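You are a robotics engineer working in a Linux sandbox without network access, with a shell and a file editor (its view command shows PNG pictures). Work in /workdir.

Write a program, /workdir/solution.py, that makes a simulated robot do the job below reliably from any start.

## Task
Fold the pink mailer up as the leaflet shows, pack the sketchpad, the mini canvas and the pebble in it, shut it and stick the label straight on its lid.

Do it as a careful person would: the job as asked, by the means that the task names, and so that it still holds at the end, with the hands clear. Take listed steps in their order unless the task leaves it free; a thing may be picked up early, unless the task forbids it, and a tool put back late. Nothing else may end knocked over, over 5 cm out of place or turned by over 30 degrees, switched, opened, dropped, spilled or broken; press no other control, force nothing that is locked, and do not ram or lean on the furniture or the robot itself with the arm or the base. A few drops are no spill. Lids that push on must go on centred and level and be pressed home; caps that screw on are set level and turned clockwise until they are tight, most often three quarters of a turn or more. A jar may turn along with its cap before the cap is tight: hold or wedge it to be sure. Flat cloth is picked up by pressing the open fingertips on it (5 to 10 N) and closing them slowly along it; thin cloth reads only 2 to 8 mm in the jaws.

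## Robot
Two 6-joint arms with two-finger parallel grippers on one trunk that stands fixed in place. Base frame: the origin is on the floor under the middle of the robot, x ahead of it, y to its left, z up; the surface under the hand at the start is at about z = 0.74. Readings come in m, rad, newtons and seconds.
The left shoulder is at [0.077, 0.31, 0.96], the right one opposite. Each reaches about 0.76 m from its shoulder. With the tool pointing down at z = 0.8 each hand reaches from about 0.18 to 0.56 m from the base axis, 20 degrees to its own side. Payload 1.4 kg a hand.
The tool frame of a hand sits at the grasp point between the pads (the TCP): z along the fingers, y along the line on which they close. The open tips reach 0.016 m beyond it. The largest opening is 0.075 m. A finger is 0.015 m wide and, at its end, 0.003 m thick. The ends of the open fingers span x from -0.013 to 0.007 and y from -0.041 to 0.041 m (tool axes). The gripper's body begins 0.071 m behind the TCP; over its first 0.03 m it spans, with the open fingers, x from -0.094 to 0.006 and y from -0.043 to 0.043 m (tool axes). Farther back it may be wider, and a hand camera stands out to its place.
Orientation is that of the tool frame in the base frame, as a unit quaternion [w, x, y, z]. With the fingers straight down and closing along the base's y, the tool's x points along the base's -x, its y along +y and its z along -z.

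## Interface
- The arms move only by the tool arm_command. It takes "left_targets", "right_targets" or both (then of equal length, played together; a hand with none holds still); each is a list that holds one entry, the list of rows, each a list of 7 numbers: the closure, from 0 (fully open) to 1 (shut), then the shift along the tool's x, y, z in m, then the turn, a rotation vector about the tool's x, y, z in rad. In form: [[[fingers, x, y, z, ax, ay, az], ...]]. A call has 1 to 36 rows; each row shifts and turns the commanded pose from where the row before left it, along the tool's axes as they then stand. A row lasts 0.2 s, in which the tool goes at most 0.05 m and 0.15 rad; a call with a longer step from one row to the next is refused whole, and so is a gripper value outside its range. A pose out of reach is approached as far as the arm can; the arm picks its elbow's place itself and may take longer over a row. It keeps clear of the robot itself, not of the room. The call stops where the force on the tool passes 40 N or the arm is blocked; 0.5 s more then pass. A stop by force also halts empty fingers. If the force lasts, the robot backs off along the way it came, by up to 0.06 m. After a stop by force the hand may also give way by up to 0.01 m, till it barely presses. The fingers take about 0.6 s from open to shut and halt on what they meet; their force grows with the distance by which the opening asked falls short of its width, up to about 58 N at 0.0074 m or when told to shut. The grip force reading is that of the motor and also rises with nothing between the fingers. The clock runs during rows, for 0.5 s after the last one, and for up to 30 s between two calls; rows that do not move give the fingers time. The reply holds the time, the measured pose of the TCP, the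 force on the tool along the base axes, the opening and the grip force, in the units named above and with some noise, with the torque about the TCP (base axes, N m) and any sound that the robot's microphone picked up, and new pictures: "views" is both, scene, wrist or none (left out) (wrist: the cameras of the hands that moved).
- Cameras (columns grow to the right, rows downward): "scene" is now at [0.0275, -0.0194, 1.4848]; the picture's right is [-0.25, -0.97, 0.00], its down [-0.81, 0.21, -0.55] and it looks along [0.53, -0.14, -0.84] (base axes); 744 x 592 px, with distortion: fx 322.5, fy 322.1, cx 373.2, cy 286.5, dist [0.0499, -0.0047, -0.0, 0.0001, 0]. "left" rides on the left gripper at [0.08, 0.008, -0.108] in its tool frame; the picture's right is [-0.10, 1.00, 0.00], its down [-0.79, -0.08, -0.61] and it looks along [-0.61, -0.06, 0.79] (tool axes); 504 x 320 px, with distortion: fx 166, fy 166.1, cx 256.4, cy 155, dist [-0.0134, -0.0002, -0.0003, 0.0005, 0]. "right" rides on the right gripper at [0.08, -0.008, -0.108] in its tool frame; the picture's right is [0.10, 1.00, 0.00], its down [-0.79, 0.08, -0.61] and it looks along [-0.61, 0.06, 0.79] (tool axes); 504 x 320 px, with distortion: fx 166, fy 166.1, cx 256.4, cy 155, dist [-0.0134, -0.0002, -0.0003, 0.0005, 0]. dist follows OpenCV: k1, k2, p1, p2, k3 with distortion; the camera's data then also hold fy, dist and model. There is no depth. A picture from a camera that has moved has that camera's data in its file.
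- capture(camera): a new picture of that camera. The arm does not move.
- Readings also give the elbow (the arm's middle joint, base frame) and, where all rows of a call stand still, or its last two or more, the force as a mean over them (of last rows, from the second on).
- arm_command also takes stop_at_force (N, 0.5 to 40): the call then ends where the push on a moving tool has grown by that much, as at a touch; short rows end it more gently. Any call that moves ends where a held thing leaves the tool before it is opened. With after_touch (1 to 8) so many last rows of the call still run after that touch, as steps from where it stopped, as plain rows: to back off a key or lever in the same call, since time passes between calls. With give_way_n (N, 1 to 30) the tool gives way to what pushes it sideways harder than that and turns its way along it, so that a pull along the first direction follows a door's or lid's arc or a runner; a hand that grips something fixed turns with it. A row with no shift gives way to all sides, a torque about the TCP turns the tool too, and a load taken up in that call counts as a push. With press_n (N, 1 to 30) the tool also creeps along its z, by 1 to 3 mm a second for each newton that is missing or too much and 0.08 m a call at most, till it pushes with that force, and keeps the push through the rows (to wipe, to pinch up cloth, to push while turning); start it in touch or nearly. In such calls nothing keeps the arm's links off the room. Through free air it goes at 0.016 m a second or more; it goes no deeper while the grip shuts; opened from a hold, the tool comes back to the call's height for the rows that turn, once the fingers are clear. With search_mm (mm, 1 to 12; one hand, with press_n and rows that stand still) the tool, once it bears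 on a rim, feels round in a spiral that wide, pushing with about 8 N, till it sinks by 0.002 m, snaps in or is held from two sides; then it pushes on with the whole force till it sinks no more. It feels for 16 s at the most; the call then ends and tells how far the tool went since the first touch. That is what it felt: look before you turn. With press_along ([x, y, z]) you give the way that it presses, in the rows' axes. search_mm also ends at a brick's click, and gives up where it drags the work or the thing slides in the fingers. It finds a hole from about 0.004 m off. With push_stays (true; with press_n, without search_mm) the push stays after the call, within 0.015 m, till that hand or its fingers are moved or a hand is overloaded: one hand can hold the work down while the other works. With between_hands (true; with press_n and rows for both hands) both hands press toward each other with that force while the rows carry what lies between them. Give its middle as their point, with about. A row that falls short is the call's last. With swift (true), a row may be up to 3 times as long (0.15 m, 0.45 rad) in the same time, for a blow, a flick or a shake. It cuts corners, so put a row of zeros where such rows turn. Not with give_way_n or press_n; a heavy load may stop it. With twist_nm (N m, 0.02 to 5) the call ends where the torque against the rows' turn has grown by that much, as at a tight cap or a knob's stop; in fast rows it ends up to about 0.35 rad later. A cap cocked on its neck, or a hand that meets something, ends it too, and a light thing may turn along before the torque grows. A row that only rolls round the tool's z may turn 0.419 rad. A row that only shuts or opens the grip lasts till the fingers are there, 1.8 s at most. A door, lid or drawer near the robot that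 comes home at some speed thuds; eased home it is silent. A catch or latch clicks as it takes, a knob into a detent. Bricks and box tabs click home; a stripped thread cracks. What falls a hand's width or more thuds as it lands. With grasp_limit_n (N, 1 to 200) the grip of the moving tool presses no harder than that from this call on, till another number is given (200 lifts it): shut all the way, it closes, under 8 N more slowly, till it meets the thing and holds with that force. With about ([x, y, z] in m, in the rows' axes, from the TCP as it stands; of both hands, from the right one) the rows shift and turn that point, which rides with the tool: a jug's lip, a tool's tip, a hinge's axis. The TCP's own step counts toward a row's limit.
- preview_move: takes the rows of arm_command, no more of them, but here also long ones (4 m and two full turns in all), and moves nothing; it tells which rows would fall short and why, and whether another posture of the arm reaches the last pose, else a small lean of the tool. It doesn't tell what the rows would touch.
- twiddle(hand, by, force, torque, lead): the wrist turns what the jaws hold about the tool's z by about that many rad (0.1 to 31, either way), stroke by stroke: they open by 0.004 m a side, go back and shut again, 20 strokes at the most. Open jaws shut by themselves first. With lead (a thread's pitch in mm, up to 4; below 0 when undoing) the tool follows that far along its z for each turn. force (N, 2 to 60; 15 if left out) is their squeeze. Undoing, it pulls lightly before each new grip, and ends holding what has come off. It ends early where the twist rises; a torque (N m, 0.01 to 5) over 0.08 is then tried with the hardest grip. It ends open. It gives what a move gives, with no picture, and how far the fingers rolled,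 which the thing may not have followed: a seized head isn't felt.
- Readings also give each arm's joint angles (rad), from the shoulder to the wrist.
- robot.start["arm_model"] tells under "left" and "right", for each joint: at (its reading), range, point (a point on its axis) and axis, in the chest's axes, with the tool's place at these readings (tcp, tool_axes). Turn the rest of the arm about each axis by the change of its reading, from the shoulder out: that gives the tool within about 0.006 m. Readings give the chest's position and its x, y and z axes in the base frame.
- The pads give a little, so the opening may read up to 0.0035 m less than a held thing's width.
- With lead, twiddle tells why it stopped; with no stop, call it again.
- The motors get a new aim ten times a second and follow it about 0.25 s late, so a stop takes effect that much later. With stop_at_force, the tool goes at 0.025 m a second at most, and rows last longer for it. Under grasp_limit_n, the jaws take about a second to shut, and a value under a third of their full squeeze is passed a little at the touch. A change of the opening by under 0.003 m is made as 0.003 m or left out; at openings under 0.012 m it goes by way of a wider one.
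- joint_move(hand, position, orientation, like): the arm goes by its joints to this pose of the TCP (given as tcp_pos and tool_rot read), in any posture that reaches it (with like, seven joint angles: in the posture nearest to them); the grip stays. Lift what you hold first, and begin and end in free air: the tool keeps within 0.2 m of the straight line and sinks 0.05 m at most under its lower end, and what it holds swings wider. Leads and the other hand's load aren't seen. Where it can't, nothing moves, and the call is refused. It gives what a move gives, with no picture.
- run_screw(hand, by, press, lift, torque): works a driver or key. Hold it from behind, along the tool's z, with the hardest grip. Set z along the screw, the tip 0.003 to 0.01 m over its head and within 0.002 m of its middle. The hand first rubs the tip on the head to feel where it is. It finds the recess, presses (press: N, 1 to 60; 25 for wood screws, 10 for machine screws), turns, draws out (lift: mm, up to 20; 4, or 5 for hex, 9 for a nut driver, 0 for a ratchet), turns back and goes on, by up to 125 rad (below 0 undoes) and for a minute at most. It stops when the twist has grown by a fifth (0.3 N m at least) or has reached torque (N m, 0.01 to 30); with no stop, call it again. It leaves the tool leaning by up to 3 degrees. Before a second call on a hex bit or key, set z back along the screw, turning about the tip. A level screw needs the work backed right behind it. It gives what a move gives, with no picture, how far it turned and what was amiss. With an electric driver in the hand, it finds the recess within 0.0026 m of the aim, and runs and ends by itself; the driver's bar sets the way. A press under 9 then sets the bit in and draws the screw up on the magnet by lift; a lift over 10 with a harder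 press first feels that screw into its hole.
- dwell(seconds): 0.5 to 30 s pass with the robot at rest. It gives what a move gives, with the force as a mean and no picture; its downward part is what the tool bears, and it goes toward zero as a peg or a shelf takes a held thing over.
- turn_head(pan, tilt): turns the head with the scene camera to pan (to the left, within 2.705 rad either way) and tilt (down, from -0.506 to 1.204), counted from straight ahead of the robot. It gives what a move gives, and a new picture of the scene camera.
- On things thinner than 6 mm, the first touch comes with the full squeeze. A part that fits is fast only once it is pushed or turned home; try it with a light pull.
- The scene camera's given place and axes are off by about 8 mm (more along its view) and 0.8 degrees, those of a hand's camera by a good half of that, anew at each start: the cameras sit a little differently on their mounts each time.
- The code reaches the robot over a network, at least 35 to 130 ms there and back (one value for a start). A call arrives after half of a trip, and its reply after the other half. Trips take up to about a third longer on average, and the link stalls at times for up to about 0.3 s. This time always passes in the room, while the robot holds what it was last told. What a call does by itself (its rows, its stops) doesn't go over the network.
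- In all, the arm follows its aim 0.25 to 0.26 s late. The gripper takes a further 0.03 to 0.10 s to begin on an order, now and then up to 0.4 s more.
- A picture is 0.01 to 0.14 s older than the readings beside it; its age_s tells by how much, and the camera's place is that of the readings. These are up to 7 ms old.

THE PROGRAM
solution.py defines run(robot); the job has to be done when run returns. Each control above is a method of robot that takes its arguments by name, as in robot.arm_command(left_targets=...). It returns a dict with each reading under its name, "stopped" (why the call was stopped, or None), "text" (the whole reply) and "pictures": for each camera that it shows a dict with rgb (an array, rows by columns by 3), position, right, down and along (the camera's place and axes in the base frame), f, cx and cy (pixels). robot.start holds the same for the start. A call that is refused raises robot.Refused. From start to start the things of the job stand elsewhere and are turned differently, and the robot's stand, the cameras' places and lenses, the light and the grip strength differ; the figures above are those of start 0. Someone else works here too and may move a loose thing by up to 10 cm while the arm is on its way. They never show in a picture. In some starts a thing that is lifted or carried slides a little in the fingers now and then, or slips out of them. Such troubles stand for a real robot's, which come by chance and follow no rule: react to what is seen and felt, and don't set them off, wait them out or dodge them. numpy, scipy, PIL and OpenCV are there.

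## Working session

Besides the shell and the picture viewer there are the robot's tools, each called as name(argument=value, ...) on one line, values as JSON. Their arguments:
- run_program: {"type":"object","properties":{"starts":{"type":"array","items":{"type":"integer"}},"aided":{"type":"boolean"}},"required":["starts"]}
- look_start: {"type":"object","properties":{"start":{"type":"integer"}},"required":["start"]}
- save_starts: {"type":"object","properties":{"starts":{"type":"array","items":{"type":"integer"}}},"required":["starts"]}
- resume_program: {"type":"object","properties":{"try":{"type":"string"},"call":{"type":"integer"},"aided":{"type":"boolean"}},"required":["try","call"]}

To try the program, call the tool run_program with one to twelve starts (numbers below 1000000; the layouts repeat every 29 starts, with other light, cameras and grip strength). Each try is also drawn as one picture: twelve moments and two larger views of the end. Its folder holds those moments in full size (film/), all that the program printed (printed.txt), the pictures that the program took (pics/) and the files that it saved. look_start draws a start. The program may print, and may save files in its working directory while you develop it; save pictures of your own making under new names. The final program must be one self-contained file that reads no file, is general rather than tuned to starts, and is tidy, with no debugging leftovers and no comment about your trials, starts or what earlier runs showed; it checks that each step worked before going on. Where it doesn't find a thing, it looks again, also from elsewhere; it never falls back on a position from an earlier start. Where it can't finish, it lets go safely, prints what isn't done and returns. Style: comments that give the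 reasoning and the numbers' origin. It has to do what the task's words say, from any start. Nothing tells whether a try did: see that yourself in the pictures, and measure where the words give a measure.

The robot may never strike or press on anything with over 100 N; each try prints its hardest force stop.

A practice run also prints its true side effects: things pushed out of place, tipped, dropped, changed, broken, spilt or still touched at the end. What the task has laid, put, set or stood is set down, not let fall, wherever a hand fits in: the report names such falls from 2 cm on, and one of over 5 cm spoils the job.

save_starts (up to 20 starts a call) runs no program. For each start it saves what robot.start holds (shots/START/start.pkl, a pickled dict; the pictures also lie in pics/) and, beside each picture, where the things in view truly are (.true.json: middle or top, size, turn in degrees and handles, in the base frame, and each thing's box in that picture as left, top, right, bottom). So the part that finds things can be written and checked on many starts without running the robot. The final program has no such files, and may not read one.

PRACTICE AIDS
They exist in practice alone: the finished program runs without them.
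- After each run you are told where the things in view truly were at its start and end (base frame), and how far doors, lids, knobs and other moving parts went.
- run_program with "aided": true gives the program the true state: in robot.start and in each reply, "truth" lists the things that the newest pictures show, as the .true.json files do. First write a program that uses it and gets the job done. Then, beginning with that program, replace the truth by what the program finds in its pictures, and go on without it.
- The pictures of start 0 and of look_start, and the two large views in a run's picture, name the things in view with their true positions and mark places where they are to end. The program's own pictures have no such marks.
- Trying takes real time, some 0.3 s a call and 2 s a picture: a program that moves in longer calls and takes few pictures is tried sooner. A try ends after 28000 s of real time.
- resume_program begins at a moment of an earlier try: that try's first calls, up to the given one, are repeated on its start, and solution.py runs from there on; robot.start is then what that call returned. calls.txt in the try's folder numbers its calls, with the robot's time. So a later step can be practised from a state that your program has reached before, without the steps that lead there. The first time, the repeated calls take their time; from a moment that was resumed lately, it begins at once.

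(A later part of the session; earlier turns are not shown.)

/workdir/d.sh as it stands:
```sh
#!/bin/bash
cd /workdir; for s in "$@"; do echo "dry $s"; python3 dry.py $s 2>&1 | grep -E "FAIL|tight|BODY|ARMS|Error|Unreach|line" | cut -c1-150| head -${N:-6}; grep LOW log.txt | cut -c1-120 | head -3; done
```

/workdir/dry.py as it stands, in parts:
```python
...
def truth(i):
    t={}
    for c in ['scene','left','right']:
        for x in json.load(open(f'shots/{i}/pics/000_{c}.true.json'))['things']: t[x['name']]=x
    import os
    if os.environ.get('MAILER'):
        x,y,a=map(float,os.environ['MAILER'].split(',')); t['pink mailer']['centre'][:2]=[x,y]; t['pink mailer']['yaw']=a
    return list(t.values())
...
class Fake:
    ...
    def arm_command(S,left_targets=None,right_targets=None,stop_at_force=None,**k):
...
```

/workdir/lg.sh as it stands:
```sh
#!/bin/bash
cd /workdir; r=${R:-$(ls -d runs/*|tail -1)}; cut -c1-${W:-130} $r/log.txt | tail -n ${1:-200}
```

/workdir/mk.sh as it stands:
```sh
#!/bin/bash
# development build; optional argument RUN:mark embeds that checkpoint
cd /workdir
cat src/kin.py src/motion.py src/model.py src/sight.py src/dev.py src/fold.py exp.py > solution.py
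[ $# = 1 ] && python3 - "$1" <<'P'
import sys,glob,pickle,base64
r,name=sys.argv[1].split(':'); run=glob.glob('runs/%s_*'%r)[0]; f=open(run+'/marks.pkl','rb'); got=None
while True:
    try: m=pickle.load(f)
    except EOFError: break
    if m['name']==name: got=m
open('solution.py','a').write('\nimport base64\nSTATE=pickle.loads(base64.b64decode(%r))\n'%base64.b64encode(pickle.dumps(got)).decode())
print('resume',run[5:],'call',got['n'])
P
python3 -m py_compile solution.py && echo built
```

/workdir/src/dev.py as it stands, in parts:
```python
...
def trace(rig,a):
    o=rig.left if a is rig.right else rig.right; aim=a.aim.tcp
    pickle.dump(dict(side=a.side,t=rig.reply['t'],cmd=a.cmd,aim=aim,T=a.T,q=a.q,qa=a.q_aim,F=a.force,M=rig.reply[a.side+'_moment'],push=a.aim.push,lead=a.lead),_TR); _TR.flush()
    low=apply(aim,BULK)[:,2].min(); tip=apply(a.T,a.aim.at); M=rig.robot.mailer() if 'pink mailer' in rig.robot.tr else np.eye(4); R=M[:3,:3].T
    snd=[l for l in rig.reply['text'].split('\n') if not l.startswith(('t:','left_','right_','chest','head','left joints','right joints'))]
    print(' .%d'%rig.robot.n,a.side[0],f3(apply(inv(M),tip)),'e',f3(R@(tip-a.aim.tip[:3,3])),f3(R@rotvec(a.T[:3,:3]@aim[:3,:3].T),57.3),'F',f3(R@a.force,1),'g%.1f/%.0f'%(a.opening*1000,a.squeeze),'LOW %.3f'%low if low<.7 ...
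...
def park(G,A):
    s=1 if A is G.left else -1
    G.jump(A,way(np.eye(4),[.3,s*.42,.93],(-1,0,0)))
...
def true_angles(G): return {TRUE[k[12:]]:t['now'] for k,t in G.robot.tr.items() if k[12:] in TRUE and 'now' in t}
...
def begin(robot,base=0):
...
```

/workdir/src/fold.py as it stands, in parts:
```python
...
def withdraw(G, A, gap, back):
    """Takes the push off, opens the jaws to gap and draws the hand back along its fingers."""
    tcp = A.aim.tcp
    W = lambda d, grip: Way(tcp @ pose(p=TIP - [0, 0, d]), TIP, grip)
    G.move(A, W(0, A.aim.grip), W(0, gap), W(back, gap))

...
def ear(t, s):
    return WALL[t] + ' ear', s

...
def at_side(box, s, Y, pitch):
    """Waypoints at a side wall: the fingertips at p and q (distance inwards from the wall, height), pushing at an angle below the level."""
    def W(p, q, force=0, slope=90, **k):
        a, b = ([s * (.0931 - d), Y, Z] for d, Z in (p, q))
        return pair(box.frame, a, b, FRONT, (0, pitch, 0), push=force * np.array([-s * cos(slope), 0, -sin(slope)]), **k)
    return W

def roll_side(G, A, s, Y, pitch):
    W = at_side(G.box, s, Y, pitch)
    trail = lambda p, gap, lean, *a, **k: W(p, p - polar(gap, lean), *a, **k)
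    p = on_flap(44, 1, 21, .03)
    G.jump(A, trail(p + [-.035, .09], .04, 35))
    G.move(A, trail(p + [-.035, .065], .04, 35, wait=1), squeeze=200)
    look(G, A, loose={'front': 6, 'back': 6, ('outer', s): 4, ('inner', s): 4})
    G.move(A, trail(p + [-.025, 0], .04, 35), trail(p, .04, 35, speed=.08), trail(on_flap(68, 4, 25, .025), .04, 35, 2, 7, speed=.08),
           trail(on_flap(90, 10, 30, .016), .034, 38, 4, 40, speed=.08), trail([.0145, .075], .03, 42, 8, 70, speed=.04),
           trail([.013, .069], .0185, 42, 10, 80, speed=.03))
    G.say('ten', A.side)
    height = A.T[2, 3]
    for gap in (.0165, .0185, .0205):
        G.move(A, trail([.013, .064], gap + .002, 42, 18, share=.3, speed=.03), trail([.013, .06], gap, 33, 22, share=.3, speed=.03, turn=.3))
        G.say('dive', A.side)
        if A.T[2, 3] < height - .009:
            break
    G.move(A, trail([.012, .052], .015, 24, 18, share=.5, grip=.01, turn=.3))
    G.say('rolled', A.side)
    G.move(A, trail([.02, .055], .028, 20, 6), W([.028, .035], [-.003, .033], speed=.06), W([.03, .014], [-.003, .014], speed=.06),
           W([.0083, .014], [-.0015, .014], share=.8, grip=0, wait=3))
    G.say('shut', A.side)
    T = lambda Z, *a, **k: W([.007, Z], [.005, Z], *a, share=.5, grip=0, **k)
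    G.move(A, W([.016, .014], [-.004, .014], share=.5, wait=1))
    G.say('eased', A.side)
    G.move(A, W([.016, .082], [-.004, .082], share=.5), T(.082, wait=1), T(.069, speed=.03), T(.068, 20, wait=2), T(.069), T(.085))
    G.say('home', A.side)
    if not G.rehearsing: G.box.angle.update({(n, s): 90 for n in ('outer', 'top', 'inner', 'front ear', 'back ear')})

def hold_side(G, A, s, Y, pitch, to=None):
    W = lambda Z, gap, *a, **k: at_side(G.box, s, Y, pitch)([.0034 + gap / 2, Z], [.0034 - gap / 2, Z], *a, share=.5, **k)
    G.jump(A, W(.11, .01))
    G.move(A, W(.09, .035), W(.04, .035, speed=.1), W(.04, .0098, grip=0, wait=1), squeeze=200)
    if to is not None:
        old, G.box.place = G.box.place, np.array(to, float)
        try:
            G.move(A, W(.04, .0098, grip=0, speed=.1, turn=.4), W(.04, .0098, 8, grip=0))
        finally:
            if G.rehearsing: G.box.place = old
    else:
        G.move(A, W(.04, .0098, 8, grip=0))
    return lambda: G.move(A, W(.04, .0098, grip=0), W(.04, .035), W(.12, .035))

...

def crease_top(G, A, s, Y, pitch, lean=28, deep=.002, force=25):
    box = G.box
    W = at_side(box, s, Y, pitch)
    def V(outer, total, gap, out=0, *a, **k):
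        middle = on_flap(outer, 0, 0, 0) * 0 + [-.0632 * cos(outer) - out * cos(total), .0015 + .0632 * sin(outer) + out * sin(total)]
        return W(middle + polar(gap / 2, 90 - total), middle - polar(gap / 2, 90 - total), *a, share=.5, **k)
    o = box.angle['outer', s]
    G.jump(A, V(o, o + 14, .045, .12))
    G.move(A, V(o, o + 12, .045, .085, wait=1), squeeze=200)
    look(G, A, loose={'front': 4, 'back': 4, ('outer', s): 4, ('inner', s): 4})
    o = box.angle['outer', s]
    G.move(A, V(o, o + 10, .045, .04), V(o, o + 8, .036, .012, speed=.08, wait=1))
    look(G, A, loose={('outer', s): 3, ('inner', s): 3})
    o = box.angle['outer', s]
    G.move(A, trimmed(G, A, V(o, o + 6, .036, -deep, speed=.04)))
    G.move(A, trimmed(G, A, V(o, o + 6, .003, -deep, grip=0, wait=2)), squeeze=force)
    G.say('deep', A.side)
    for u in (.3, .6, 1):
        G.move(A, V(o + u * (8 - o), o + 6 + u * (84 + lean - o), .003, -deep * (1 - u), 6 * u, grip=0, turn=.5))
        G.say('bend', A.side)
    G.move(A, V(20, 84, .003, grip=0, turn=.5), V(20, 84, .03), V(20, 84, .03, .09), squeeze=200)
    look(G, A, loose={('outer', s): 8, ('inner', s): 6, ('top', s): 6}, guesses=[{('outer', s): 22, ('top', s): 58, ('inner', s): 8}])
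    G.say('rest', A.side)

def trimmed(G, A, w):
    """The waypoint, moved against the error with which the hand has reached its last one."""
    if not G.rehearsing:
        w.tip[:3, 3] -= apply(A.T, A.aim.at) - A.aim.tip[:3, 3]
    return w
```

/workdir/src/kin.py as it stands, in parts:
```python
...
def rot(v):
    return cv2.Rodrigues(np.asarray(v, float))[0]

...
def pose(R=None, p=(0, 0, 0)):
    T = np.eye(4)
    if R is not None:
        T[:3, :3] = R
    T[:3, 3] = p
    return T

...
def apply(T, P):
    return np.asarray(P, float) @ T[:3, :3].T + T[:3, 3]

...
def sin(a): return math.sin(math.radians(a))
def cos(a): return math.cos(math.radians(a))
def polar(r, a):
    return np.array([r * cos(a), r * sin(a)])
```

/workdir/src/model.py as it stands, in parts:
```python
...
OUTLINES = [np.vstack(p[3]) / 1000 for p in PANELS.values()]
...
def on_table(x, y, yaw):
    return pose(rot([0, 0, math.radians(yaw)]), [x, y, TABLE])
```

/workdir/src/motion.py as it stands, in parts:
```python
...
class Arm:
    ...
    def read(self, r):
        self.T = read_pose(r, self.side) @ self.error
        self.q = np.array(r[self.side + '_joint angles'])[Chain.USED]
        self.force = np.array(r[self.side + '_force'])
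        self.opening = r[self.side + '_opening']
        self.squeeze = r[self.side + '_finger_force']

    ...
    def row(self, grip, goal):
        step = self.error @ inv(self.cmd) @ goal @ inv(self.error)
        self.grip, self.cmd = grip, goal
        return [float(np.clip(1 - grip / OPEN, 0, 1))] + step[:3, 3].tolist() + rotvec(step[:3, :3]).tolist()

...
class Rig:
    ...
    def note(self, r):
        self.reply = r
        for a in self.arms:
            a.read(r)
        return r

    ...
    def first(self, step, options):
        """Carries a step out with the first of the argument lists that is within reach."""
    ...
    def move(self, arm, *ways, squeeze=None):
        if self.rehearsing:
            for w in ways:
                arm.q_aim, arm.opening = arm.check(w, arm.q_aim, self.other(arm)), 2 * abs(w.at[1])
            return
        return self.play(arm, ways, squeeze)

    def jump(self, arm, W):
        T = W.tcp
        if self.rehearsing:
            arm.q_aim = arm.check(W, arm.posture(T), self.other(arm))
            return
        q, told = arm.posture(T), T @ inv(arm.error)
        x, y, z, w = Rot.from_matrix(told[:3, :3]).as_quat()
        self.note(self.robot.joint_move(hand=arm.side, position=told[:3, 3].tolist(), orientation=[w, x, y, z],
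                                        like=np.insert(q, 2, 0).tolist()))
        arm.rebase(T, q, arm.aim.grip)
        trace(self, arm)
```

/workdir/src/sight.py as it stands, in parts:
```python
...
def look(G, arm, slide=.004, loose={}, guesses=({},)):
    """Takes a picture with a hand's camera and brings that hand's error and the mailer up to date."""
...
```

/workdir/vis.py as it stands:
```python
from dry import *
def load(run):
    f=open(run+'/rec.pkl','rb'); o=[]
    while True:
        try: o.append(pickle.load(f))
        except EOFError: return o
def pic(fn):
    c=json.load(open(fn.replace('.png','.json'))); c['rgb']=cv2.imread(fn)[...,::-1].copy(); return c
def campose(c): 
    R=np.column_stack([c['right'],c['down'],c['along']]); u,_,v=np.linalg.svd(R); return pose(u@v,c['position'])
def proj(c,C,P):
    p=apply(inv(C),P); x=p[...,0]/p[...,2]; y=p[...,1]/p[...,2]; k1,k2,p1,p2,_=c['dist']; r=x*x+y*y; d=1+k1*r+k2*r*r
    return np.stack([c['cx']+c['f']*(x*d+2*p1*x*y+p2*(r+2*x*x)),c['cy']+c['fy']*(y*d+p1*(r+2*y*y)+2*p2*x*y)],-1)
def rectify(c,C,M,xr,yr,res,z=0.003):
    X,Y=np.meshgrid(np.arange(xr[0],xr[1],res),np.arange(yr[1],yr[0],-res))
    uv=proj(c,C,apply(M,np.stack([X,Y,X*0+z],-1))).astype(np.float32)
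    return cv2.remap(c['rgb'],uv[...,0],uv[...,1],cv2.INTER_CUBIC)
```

```bash
cd /workdir && cat > topview.py <<'E'
from vis import *
exec(open('src/model.py').read())
def top(i,res=.0028):
    c=pic(f'shots/{i}/pics/000_scene.png'); C=campose(c)
    M=pose(rot([0,0,-np.pi/2]),[0,0,.74])   # X = -y, Y = x
    xr=(-.55,.75); yr=(.15,.95)
    im=rectify(c,C,M,xr,yr,res,0)[...,::-1].copy()
    px=lambda P:np.round(np.c_[(-P[:,1]-xr[0])/res,(yr[1]-P[:,0])/res]).astype(np.int32)
    t={x['name']:x for x in truth(i)}
    if 'pink mailer' in t:
        m=t['pink mailer']; F=on_table(*m['centre'][:2],m['yaw'])
        for o in OUTLINES: cv2.polylines(im,[px(apply(F,np.c_[o,0*o[:,0]]))],True,(255,255,255),1)
    for n in ('sketchpad','mini canvas','pebble','label feeder'):
        if n in t:
            a,b=np.array(t[n]['size'][:2])/2; F=on_table(*t[n]['centre'][:2],t[n]['yaw'])
            cv2.polylines(im,[px(apply(F,[[a,b,0],[-a,b,0],[-a,-b,0],[a,-b,0]]))],True,(0,255,255),1)
    cv2.circle(im,tuple(px(np.array([[.41,-.13]]))[0].tolist()),3,(0,0,255),-1)
    cv2.putText(im,str(i),(5,20),0,.7,(0,0,255),2)
    return im
ims=[top(i) for i in range(20)]
cv2.imwrite('m1.png',np.vstack([np.hstack(ims[r*4:r*4+4]) for r in range(5)]))
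E
python3 topview.py
```

```text
(no output)
```

View /workdir/m1.png

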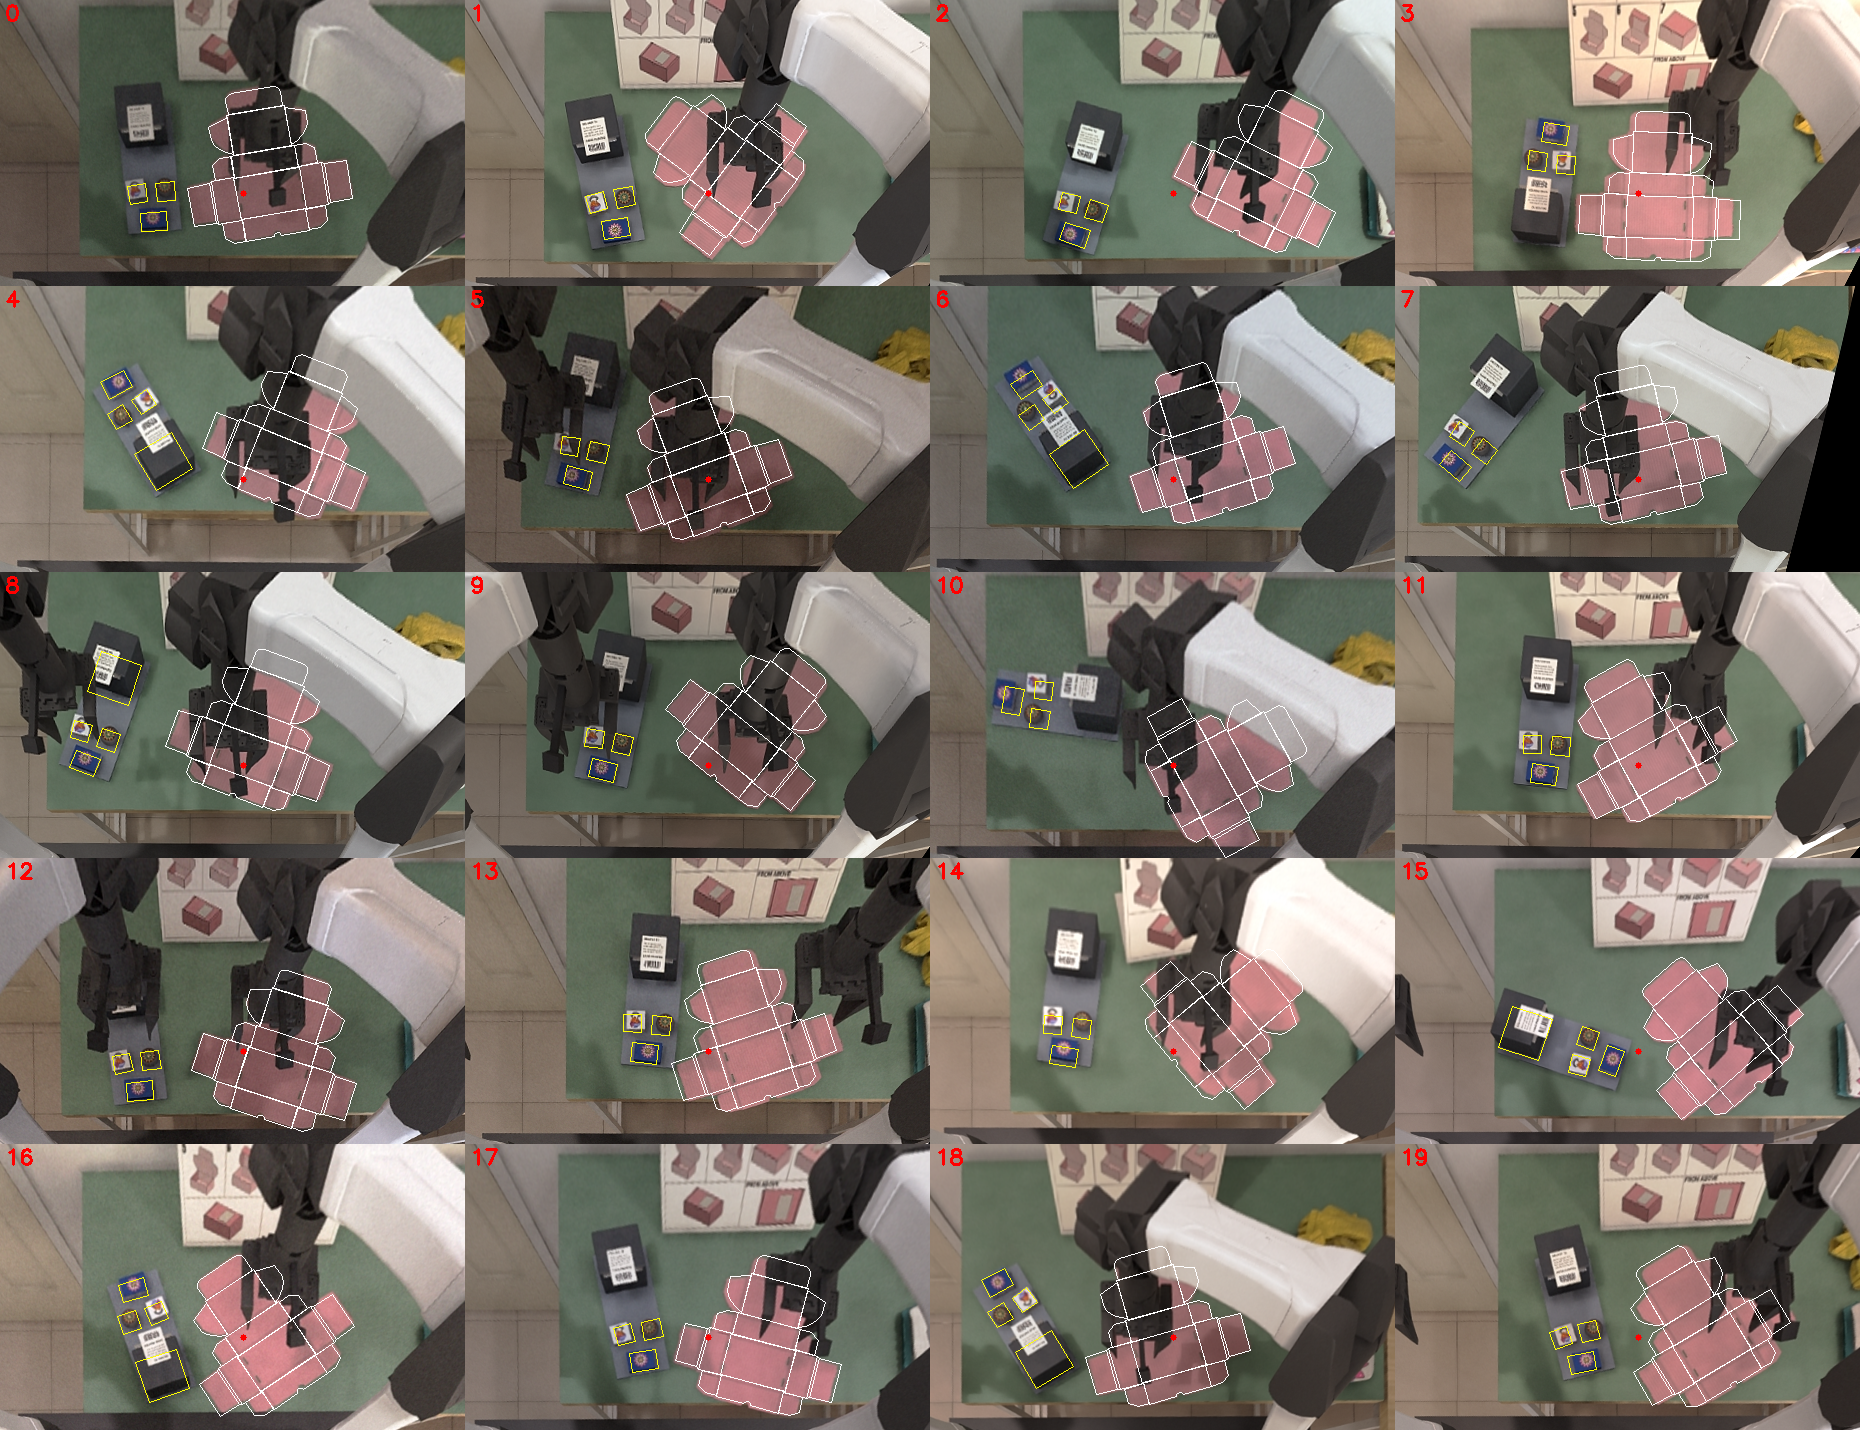

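```bash
cd /workdir
python3 - <<'E'
s=open('src/motion.py').read()
s=s.replace('''    def jump(self, arm, W):''','''    def clasp(self, arm, opening, squeeze=200):
        """Moves the jaws alone; such a row lasts till they are there."""
        if not self.rehearsing:
            self.note(self.robot.arm_command(grasp_limit_n=squeeze, **{arm.side + '_targets': [[arm.row(opening, arm.cmd)]]}))
            arm.aim.grip = opening
            trace(self, arm)

    def jump(self, arm, W):''')
open('src/motion.py','w').write(s)
s=open('src/fold.py').read()
a=s.index('def roll_side'); b=s.index('def hold_side')
s=s[:a]+'''def on_outer(outer, r=.0632, off=0):
    """The same for a point r up the outer wall and off it outwards."""
    return [0, .0015] + r * np.array([-cos(outer), sin(outer)]) - off * np.array([sin(outer), cos(outer)])

def roll_side(G, A, s, Y, pitch):
    box = G.box
    W = at_side(box, s, Y, pitch)
    trail = lambda p, gap, lean, *a, **k: W(p, p - polar(gap, lean), *a, **k)
    under = lambda outer, r=.052, *a, **k: trail(on_outer(outer, r, .005), .001, np.interp(outer, (30, 100), (48, 25)), *a, grip=0, **k)
    o = box.angle['outer', s]
    G.jump(A, trail(np.array([-.1, .1]), .001, 45))
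    G.move(A, trail(np.array([-.095, .06]), .04, 45, wait=1), squeeze=200)
    look(G, A, loose={'front': 4, 'back': 4, ('outer', s): 6, ('top', s): 4, ('inner', s): 4})
    o = box.angle['outer', s]
    G.move(A, trail(np.array([-.085, .012]), .001, 48), trail(np.array([-.075, .006]), .001, 48, speed=.04), trail(np.array([-.05, .006]), .001, 48, speed=.06),
           *[under(a, .05, 3, a - 90, speed=.08) for a in (25, 45, 65, 85, 102)])
    G.say('raised', A.side)
    G.move(A, under(70), under(45, .055), trail(np.array([-.06, .05]), .001, 42), trail(np.array([-.045, .072]), .04, 42, wait=1))
    G.say('rest', A.side)
    q = lambda q, gap, lean, *a, **k: W(q + polar(gap, lean), q, *a, **k)
    G.move(A, q(on_outer(50, .056, .006), .04, 42, 2, 20, speed=.08), q(on_outer(70, .052, .002), .04, 40, 4, 10, speed=.08))
    G.say('seventy', A.side)
    G.move(A, q(on_outer(90, .05, .0015), .036, 35, 5, 20, speed=.08))
    G.say('up', A.side)
    G.move(A, q(on_outer(90, .044, .002), .036, 14, 4, 60, speed=.08), q(on_outer(90, .03, .002), .036, 0, 3, 90, speed=.08))
    G.say('over', A.side)
    G.move(A, q(on_outer(90, .016, .002), .036, 0, speed=.08), W([.0083, .016], [-.0015, .016], share=.8, grip=0, wait=3))
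    G.say('shut', A.side)
    T = lambda Z, *a, **k: W([.007, Z], [.005, Z], *a, share=.5, grip=0, **k)
    G.move(A, W([.016, .016], [-.004, .016], share=.5, wait=1))
    G.move(A, W([.016, .082], [-.004, .082], share=.5), T(.082, wait=1), T(.069, speed=.03), T(.068, 20, wait=2), T(.069), T(.085))
    G.say('home', A.side)
    if not G.rehearsing: G.box.angle.update({(n, s): 90 for n in ('outer', 'top', 'inner', 'front ear', 'back ear')})

'''+s[b:]
a=s.index('def crease_top'); b=s.index('def trimmed')
s=s[:a]+'''def crease_top(G, A, s, Y, pitch, lean=36, deep=.001, force=30):
    box = G.box
    W = at_side(box, s, Y, pitch)
    def V(outer, total, gap, out=0, *a, **k):
        middle = on_outer(outer) + out * np.array([-cos(total), sin(total)])
        return W(middle + polar(gap / 2, 90 - total), middle - polar(gap / 2, 90 - total), *a, share=.5, **k)
    o = box.angle['outer', s]
    G.jump(A, V(o, o + 14, .045, .12))
    G.move(A, V(o, o + 12, .045, .085, wait=1), squeeze=200)
    look(G, A, loose={'front': 4, 'back': 4, ('outer', s): 4, ('inner', s): 4})
    o = box.angle['outer', s]
    G.move(A, V(o, o + 10, .045, .04), V(o, o + 8, .036, .012, speed=.08, wait=1))
    G.move(A, trimmed(G, A, V(o, o + 6, .036, -deep, speed=.04)))
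    G.clasp(A, 0, force)
    G.say('deep', A.side)
    G.move(A, *[V(o + u * (12 - o), o + 6 + u * (84 + lean - o), .003, -deep * (1 - u), 5 * u, grip=0, turn=.5) for u in (.25, .5, .75, 1)])
    G.say('bend', A.side)
    G.move(A, *[V(a, 90 + lean, .003, 0, 4, 90 - a / 2, grip=0, speed=.08) for a in (30, 45, 60)])
    G.say('raise', A.side)
    G.move(A, V(45, 110, .003, grip=0), V(28, 95, .003, grip=0, turn=.5), V(28, 95, .035), V(28, 95, .035, .09), squeeze=200)
    look(G, A, loose={('outer', s): 8, ('inner', s): 6, ('top', s): 6}, guesses=[{('outer', s): 22, ('top', s): 58, ('inner', s): 12}])
    G.say('rest', A.side)

'''+s[b:]
open('src/fold.py','w').write(s)
E
cat > exp.py <<'E'
@guarded
def run(robot):
    G=begin(robot); L,R=G.arms
    G.first(crease_top,[(L,-1,-.03,p,a) for a in (34,28) for p in (-8,-15,-22,-30)]); G.mark('creased')
    G.first(roll_side,[(L,-1,-.015,p) for p in (-18,-25,-32)]); G.mark('rolled')
    if not G.robot.fake and true_angles(G)['top',-1]<85: return
    withdraw(G,R,.06,.1); park(G,R); G.say('left done','left'); G.mark('left')
    let=G.first(hold_side,[(L,-1,-.012,p,(.42,-.15,-90)) for p in (-25,-32)])
    G.box.angle.update({ear(-1,1):80,ear(1,1):80})
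    G.first(crease_top,[(R,1,-.03,p,a) for a in (34,28) for p in (-8,-15,-22)]); G.mark('creased2')
    G.first(roll_side,[(R,1,-.015,p) for p in (-22,-30,-15)])
    let(); withdraw(G,R,.03,.08); park(G,L); park(G,R); G.say('box','scene'); G.mark('box')
E
./mk.sh 038:alone; MAILER=.4,-.123,-127 timeout 200 ./d.sh 7; grep -v '^ \.' log.txt | grep -v ' m=' | cut -c1-150
```

```text
resume 038_start7 call 188
built
dry 7
  no [-1, -0.03, -8, 34] left hand: [0.513 0.072 0.89 ]
  no [-1, -0.03, -15, 34] left hand: [0.512 0.073 0.89 ]
  no [-1, -0.03, -22, 34] other arm
  no [-1, -0.03, -30, 34] other arm
  no [-1, -0.03, -8, 28] left hand: [0.513 0.072 0.89 ]
  no [-1, -0.03, -15, 28] left hand: [0.512 0.073 0.89 ]
  no [-1, -0.03, -22, 28] other arm
  no [-1, -0.03, -30, 28] other arm
STOP crease_top: other arm
MARK end 188
real 0
```

```bash
cd /workdir && sed -i 's/V(a, 90 + lean, .003, 0, 4, 90 - a \/ 2, grip=0, speed=.08) for a in (30, 45, 60)/V(a, 110, .003, 0, 4, 90 - a \/ 2, grip=0, speed=.08) for a in (25, 40, 55)/; s/V(45, 110, .003, grip=0), V(28, 95, .003, grip=0, turn=.5), V(28, 95, .035), V(28, 95, .035, .09)/V(40, 103, .003, grip=0), V(24, 92, .003, grip=0, turn=.5), V(24, 92, .035), V(24, 92, .035, .09)/' src/fold.py
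./mk.sh 038:alone; MAILER=.4,-.123,-127 timeout 200 ./d.sh 7; grep -v '^ \.' log.txt | grep -v ' m=' | cut -c1-150
```

```text
resume 038_start7 call 188
built
dry 7
15 l tcp [ 0.422 -0.049  0.776] q [0.78 0.86 1.44 0.41 1.63 0.08] wrist [ 0.37 -0.01  1.01]  ARMS 0.014
29 r tcp [ 0.376 -0.291  0.754] q [0.32 0.58 2.21 0.17 2.2  0.17] wrist [ 0.35 -0.2   0.97]  ARMS 0.010
  no [-1, -0.03, -8, 34] left hand: [0.513 0.072 0.89 ]
  no [-1, -0.03, -15, 34] left hand: [0.512 0.073 0.89 ]
  no [-1, -0.03, -22, 34] other arm
crease_top ['left', -1, -0.03, -30, 34]
MARK creased 200
  no [-1, -0.015, -18] other arm
roll_side ['left', -1, -0.015, -25]
MARK rolled 217
MARK left 220
hold_side ['left', -1, -0.012, -25, (0.42, -0.15, -90)]
  no [1, -0.03, -8, 34] other arm
  no [1, -0.03, -15, 34] other arm
crease_top ['right', 1, -0.03, -22, 34]
MARK creased2 235
roll_side ['right', 1, -0.015, -22]
MARK box 257
MARK end 257
real 2
```

resume_program(try="038_start7", call=188, aided=true)

```text
start 7: the program ran to its end; ended at 454 s after 75 calls; force stops 0; side effects: none; picture: runs/049_start7/film.png
truly, at the start (base frame, m): pink mailer middle [0.429, -0.146, 0.741], turned -77.0 degrees; sketchpad middle [0.447, 0.382, 0.754], turned -40.0 degrees; pink mailer inside top [0.433, -0.145, 0.743], turned -77.0 degrees; mini canvas middle [0.537, 0.363, 0.754], turned -124.0 degrees; pebble middle [0.487, 0.3, 0.755], turned 52.0 degrees; label middle [0.614, 0.251, 0.821], turned -128.0 degrees; pink mailer left front ear middle [0.316, -0.053, 0.741], turned to -0.0 degrees (shut 90.0, open 0.0); pink mailer left wall top middle [0.394, 0.01, 0.741], turned to 0.0 degrees (shut 90.0, open 0.0); pink mailer left inner wall middle [0.386, 0.043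, 0.741], turned to 0.0 degrees (shut 90.0, open 0.0); pink mailer left outer wall middle [0.401, -0.024, 0.741], turned to -0.0 degrees (shut 90.0, open 0.0); pink mailer front wall middle [0.341, -0.166, 0.741], turned to 0.0 degrees (shut 90.0, open 0.0); pink mailer left back ear middle [0.49, -0.013, 0.741], turned to 0.0 degrees (shut 90.0, open 0.0); pink mailer back wall middle [0.518, -0.126, 0.741], turned to -0.0 degrees (shut 90.0, open 0.0); pink mailer right front ear middle [0.368, -0.279, 0.741], turned to -0.0 degrees (shut 90.0, open 0.0); pink mailer left lid wing middle [0.581, -0.003, 0.741], turned to 0.0 degrees (shut 90.0, open 0.0); pink mailer right outer wall middle [0.457, -0.268, 0.741], turned to -0.0 degrees (shut 90.0, open 0.0)
truly, at the end (base frame, m): pink mailer middle [0.432, -0.136, 0.741], turned -91.0 degrees; sketchpad middle [0.447, 0.382, 0.754], turned -40.0 degrees; pink mailer inside top [0.436, -0.136, 0.743], turned -91.0 degrees; mini canvas middle [0.537, 0.363, 0.754], turned -124.0 degrees; pebble middle [0.487, 0.3, 0.755], turned 52.0 degrees; label middle [0.614, 0.251, 0.821], turned -128.0 degrees; folded white t-shirt middle [0.437, -0.57, 0.771], turned -89.0 degrees; pink mailer right wall top middle [0.429, -0.226, 0.804], turned to 92.8 degrees (shut 90.0, open 0.0); pink mailer right lid wing middle [0.491, -0.242, 0.863], turned to -1.3 degrees (shut 90.0, open 0.0); pink mailer right front ear middle [0.396, -0.225, 0.772], turned to 89.5 degrees (shut 90.0, open 0.0); folded teal t-shirt middle [0.447, -0.565, 0.75], turned -91.0 degrees; pink mailer right outer wall middle [0.429, -0.229, 0.773], turned to 89.6 degrees (shut 90.0, open 0.0); pink mailer right inner wall middle [0.43, -0.222, 0.773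], turned to 86.6 degrees (shut 90.0, open 0.0); pink mailer right back ear middle [0.463, -0.226, 0.772], turned to 89.5 degrees (shut 90.0, open 0.0); pink mailer front wall middle [0.372, -0.134, 0.773], turned to 88.9 degrees (shut 90.0, open 0.0); pink mailer tuck flap middle [0.494, -0.137, 0.947], turned to -0.7 degrees (shut 90.0, open 0.0)
truly, parts that move: pink mailer left front ear turns from 90 (shut) to 0 (open) degrees: -0 at the start, -0 to 90 on the way, 89.5 at the end; pink mailer left wall top turns from 90 (shut) to 0 (open) degrees: 0 at the start, 0 to 94.1 on the way, 86.9 at the end; pink mailer left inner wall turns from 90 (shut) to 0 (open) degrees: 0 at the start, 0 to 103.5 on the way, 92.5 at the end; pink mailer left outer wall turns from 90 (shut) to 0 (open) degrees: -0 at the start, -0 to 90.4 on the way, 89.6 at the end; pink mailer front wall turns from 90 (shut) to 0 (open) degrees: 0 at the start, 0 to 92 on the way, 88.9 at the end; pink mailer left back ear turns from 90 (shut) to 0 (open) degrees: 0 at the start, 0 to 90 on the way, 89.5 at the end; pink mailer back wall turns from 90 (shut) to 0 (open) degrees: -0 at the start, -0 to 91.4 on the way, 88.9 at the end; pink mailer right front ear turns from 90 (shut) to 0 (open) degrees: -0 at the start, -0 to 91.9 on the way, 89.5 at the end
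```

```bash
cd /workdir && W=170 ./lg.sh 120 | sed 's/ RBE=8. RFE=[89]. RIW=19 RLW=-1 ROW=42 RWT=1//'
```

```text
crease_top ['left', -1, -0.03, -30, 34]
 .1 l [-215 -31 141] e [-4 -0 3] [0 1 1] F [1 -1 1] g29.8/0  
 .2 l [-192 -32 106] e [-0 -2 -2] [-0 0 0] F [1 1 -0] g44.8/0  
look3 l  188/98 dm[-8 -2 -2] E[2 4 2][1 2 -2] front=91(92) back=90(91) Lo=39(39) Li=21(21)
 .4 l [-144 -31 49] e [1 -1 -1] [-0 0 -0] F [-0 -0 0] g35.9/0  
 .5 l [-137 -31 38] e [0 -2 -3] [-1 0 0] F [-1 1 -0] g35.9/0  
 .6 l [-135 -31 39] e [3 -3 -2] [-0 -1 -0] F [-0 -1 1] g2.7/28  
deep FW=92 LBE=87 LFE=88 LIW=2 LOW=38 LWT=4 m=[406 -123 741]/-127.0/0
 .8 l [-146 -31 15] e [4 1 1] [-0 -6 0] F [-5 -3 11] g4.4/30  
bend FW=92 LBE=80 LFE=80 LIW=30 LOW=4 LWT=86 m=[406 -124 741]/-128.0/0
 .10 l [-139 -31 44] e [-12 -2 -9] [-0 1 2] F [-4 1 -0] g2.7/27  
raise FW=90 LBE=81 LFE=82 LIW=10 LOW=20 LWT=82 m=[403 -124 745]/-127.0/2
 .12 l [-145 -27 118] e [-0 1 1] [0 0 0] F [0 2 -1] g35.3/0  
look13 l  155/110 dm[-4 -5 -0] E[5 4 4][1 3 -0] Lo=17 Lt=58(52) Li=12(13) Rfe=86(92)
rest BW=90 FW=90 LFE=82 LIW=13 LWT=52 m=[403 -124 741]/-127.0/0
MARK creased 202
roll_side ['left', -1, -0.015, -25]
 .15 l [-192 -15 101] e [-5 -0 1] [0 1 0] F [1 -3 -0] g35.3/0  
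 .16 l [-181 -16 59] e [1 -1 -1] [-0 0 -0] F [1 0 2] g40.3/0  
look17 l  165/67 dm[-9 -2 -1] E[2 2 3][1 2 -2] front=90(90) back=89(90) Lo=13(16) Lt=57(52) Li=11(13) Rfe=86(92)
 .18 l [-84 -17 51] e [-3 2 -1] [0 -0 0] F [-4 1 1] g0.0/43  
raised FW=90 LBE=90 LFE=90 LIW=13 LOW=90 LWT=51 m=[403 -124 741]/-127.0/0
 .20 l [-133 -18 68] e [-2 0 -4] [-0 0 0] F [-0 0 -0] g40.1/0  
rest FW=90 LBE=80 LFE=85 LIW=14 LOW=42 LWT=51 m=[403 -124 741]/-127.0/0
 .22 l [-59 -24 77] e [16 -5 1] [-0 -3 -2] F [-2 2 0] g40.3/0  
seventy FW=90 LBE=89 LFE=89 LIW=19 LOW=85 LWT=64 m=[403 -124 741]/-127.0/0
 .24 l [-53 -23 72] e [5 -3 0] [-0 -1 -1] F [-4 1 2] g36.5/1  
up FW=90 LBE=90 LFE=90 LIW=19 LOW=90 LWT=68 m=[403 -124 741]/-127.0/0
 .26 l [-49 -21 33] e [3 -1 2] [-0 -1 -0] F [0 -1 3] g36.3/1  
over FW=89 LBE=90 LFE=90 LIW=54 LOW=90 LWT=90 m=[403 -124 741]/-127.0/0
 .28 l [-83 -17 28] e [3 3 12] [1 -2 1] F [0 1 5] g8.6/56  
shut FW=89 LBE=90 LFE=90 LIW=104 LOW=90 LWT=77 m=[404 -124 741]/-127.0/0
 .30 l [-79 -21 16] e [0 -1 0] [-0 -1 1] F [-1 -1 2] g19.6/0  
 .31 l [-81 -23 80] e [-1 -3 -5] [-1 0 -0] F [-0 1 0] g0.0/43  heard: click, click
home LBE=90 LFE=90 LIW=92 LOW=90 LWT=88 m=[404 -124 741]/-127.0/0
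MARK rolled 220
 .33 r [105 -3 162] e [0 0 1] [0 0 -0] F [1 -1 -1] g61.2/0  
 .34 r [298 95 186] e [-0 -1 -4] [-1 -0 0] F [-0 0 -1] g61.2/0  
left done BW=86 FW=89 LBE=90 LFE=90 LIW=92 LOW=90 LWT=88 RBE=82 RFE=85 TF=-1 m=[403 -124 741]/-127.0/0
MARK left 223
hold_side ['left', -1, -0.012, -25, (0.42, -0.15, -90)]
 .36 l [-82 -19 100] e [1 -3 -10] [-1 0 -0] F [-0 -1 -1] g0.0/43  
 .37 l [-82 -18 39] e [0 -1 -1] [-0 -1 0] F [-1 -0 3] g8.7/56  
 .38 l [-79 -28 37] e [5 -6 -3] [-2 -2 0] F [-2 -1 6] g8.9/56  
crease_top ['right', 1, -0.03, -8, 28]
 .39 r [211 -43 143] e [-2 -3 0] [-1 0 -0] F [-1 -1 0] g61.2/0  
 .40 r [195 -41 111] e [-1 -1 -1] [-0 0 0] F [0 -0 0] g45.0/0  
look41 r  199/85 dm[-6 1 -0] E[1 -1 -2][-1 -1 -2] front=90(89) back=86(86) Ro=42(41) Ri=18(19)
 .42 r [147 -38 52] e [0 -2 -1] [-0 0 0] F [-0 -0 0] g36.3/0  
 .43 r [139 -33 44] e [1 0 -0] [0 -0 0] F [-1 -1 -0] g36.3/0  
 .44 r [139 -31 44] e [0 3 0] [0 -0 -0] F [0 -2 1] g2.5/56  
deep FW=89 LBE=90 LFE=90 LIW=92 LOW=90 LWT=88 RBE=82 RFE=85 RIW=6 ROW=43 RWT=1 m=[430 -145 741]/-90.0/0
 .46 r [153 -30 25] e [-4 33 10] [5 11 -0] F [-1 0 4] g5.1/28  the right forearm leant on something, up to 24 N
bend FW=89 LBE=90 LFE=90 LIW=91 LOW=90 LWT=90 RBE=80 RFE=80 RIW=20 ROW=14 RWT=68 m=[441 -136 743]/-84.0/1
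 .48 r [151 -30 44] e [9 13 -9] [2 3 -1] F [2 3 1] g3.6/26  the right forearm leant on something, up to 21 N
raise FW=89 LBE=90 LFE=90 LIW=86 LOW=90 LWT=94 RBE=80 RFE=80 RIW=18 ROW=15 RWT=69 m=[434 -131 749]/-89.0/5
 .50 r [154 -38 117] e [-2 -1 0] [-0 0 0] F [0 -1 -1] g35.3/0  the right forearm leant on something, up to 10 N
look51 r  157/107 dm[-5 -2 0] E[1 -2 -1][-1 -0 -2] Ro=27(27) Rt=58(37) Ri=12(16)
rest FW=88 LBE=90 LFE=90 LIW=93 LOW=90 LWT=87 RFE=80 RIW=16 RLW=-1 ROW=27 RWT=37 m=[431 -136 741]/-90.0/0
MARK creased2 240
roll_side ['right', 1, -0.015, -22]
 .53 r [195 -18 103] e [1 2 3] [0 -1 0] F [-1 0 1] g35.3/0  
 .54 r [190 -22 58] e [1 -2 -2] [-0 -0 -0] F [0 -1 -0] g40.5/0  
look55 r  148/59 dm[-4 -1 1] E[1 -2 -2][-1 -0 -2] front=88(88) back=86 Ro=26(27) Rt=58(37) Ri=12(16)
 .56 r [95 -20 50] e [7 -2 -2] [0 -1 -0] F [4 0 2] g0.0/43  
raised LBE=90 LFE=90 LIW=93 LOW=90 LWT=87 RBE=90 RFE=90 RIW=16 ROW=90 RWT=36 m=[431 -137 741]/-90.0/0
 .58 r [141 -17 70] e [1 0 -2] [-0 -0 -0] F [0 -1 -1] g39.7/0  
rest FW=88 LBE=90 LFE=90 LIW=93 LOW=90 LWT=87 RBE=83 RFE=84 RIW=16 ROW=47 RWT=36 m=[431 -137 741]/-90.0/0
 .60 r [74 -22 79] e [-10 -5 4] [-1 3 1] F [1 1 0] g39.7/0  
seventy LBE=90 LFE=90 LIW=93 LOW=90 LWT=87 RBE=89 RFE=89 RIW=20 ROW=89 RWT=45 m=[431 -137 741]/-90.0/0
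 .62 r [65 -23 75] e [-1 -5 3] [-1 1 0] F [6 -1 3] g35.9/1  
up LBE=90 LFE=90 LIW=93 LOW=90 LWT=87 RBE=90 RFE=90 RIW=25 ROW=90 RWT=53 m=[431 -137 741]/-90.0/0
 .64 r [60 -20 31] e [0 -2 -1] [-0 0 0] F [-1 -1 2] g35.9/1  
over BW=86 FW=88 LBE=90 LFE=90 LIW=93 LOW=90 LWT=87 RBE=90 RFE=90 RIW=45 ROW=90 RWT=99 m=[431 -137 741]/-90.0/0
 .66 r [94 -18 25] e [-0 0 9] [-0 1 -0] F [-0 -2 8] g8.6/56  
shut FW=88 LBE=90 LFE=90 LIW=93 LOW=90 LWT=87 RBE=90 RFE=90 RIW=109 ROW=90 RWT=71 m=[431 -137 741]/-90.0/0
 .68 r [89 -19 15] e [1 -1 -1] [-0 -0 -0] F [1 -0 0] g20.5/0  
 .69 r [88 -18 85] e [-1 -0 -0] [-0 0 0] F [0 -0 -1] g0.0/38  heard: click, click
home FW=88 LBE=90 LFE=90 LIW=93 LOW=90 LWT=87 RBE=90 RFE=90 RIW=86 RLW=-1 ROW=90 RWT=93 m=[431 -137 741]/-90.0/0
 .71 l [-86 -20 120] e [2 -0 -0] [-1 -1 -0] F [1 2 -1] g35.2/0  
 .72 r [90 -46 161] e [-0 2 2] [0 -0 0] F [1 0 -1] g30.0/0  
 .73 l [-555 -139 189] e [-2 2 -1] [-0 0 0] F [-0 2 1] g35.2/0  
 .74 r [286 -128 190] e [0 -1 -0] [-0 -1 -0] F [0 -0 0] g30.0/0  
box FW=89 RBE=90 RFE=90 RIW=87 RLW=-1 ROW=90 RWT=93 TF=-1 m=[432 -136 741]/-91.0/0
MARK box 263
MARK end 263
real 200
```

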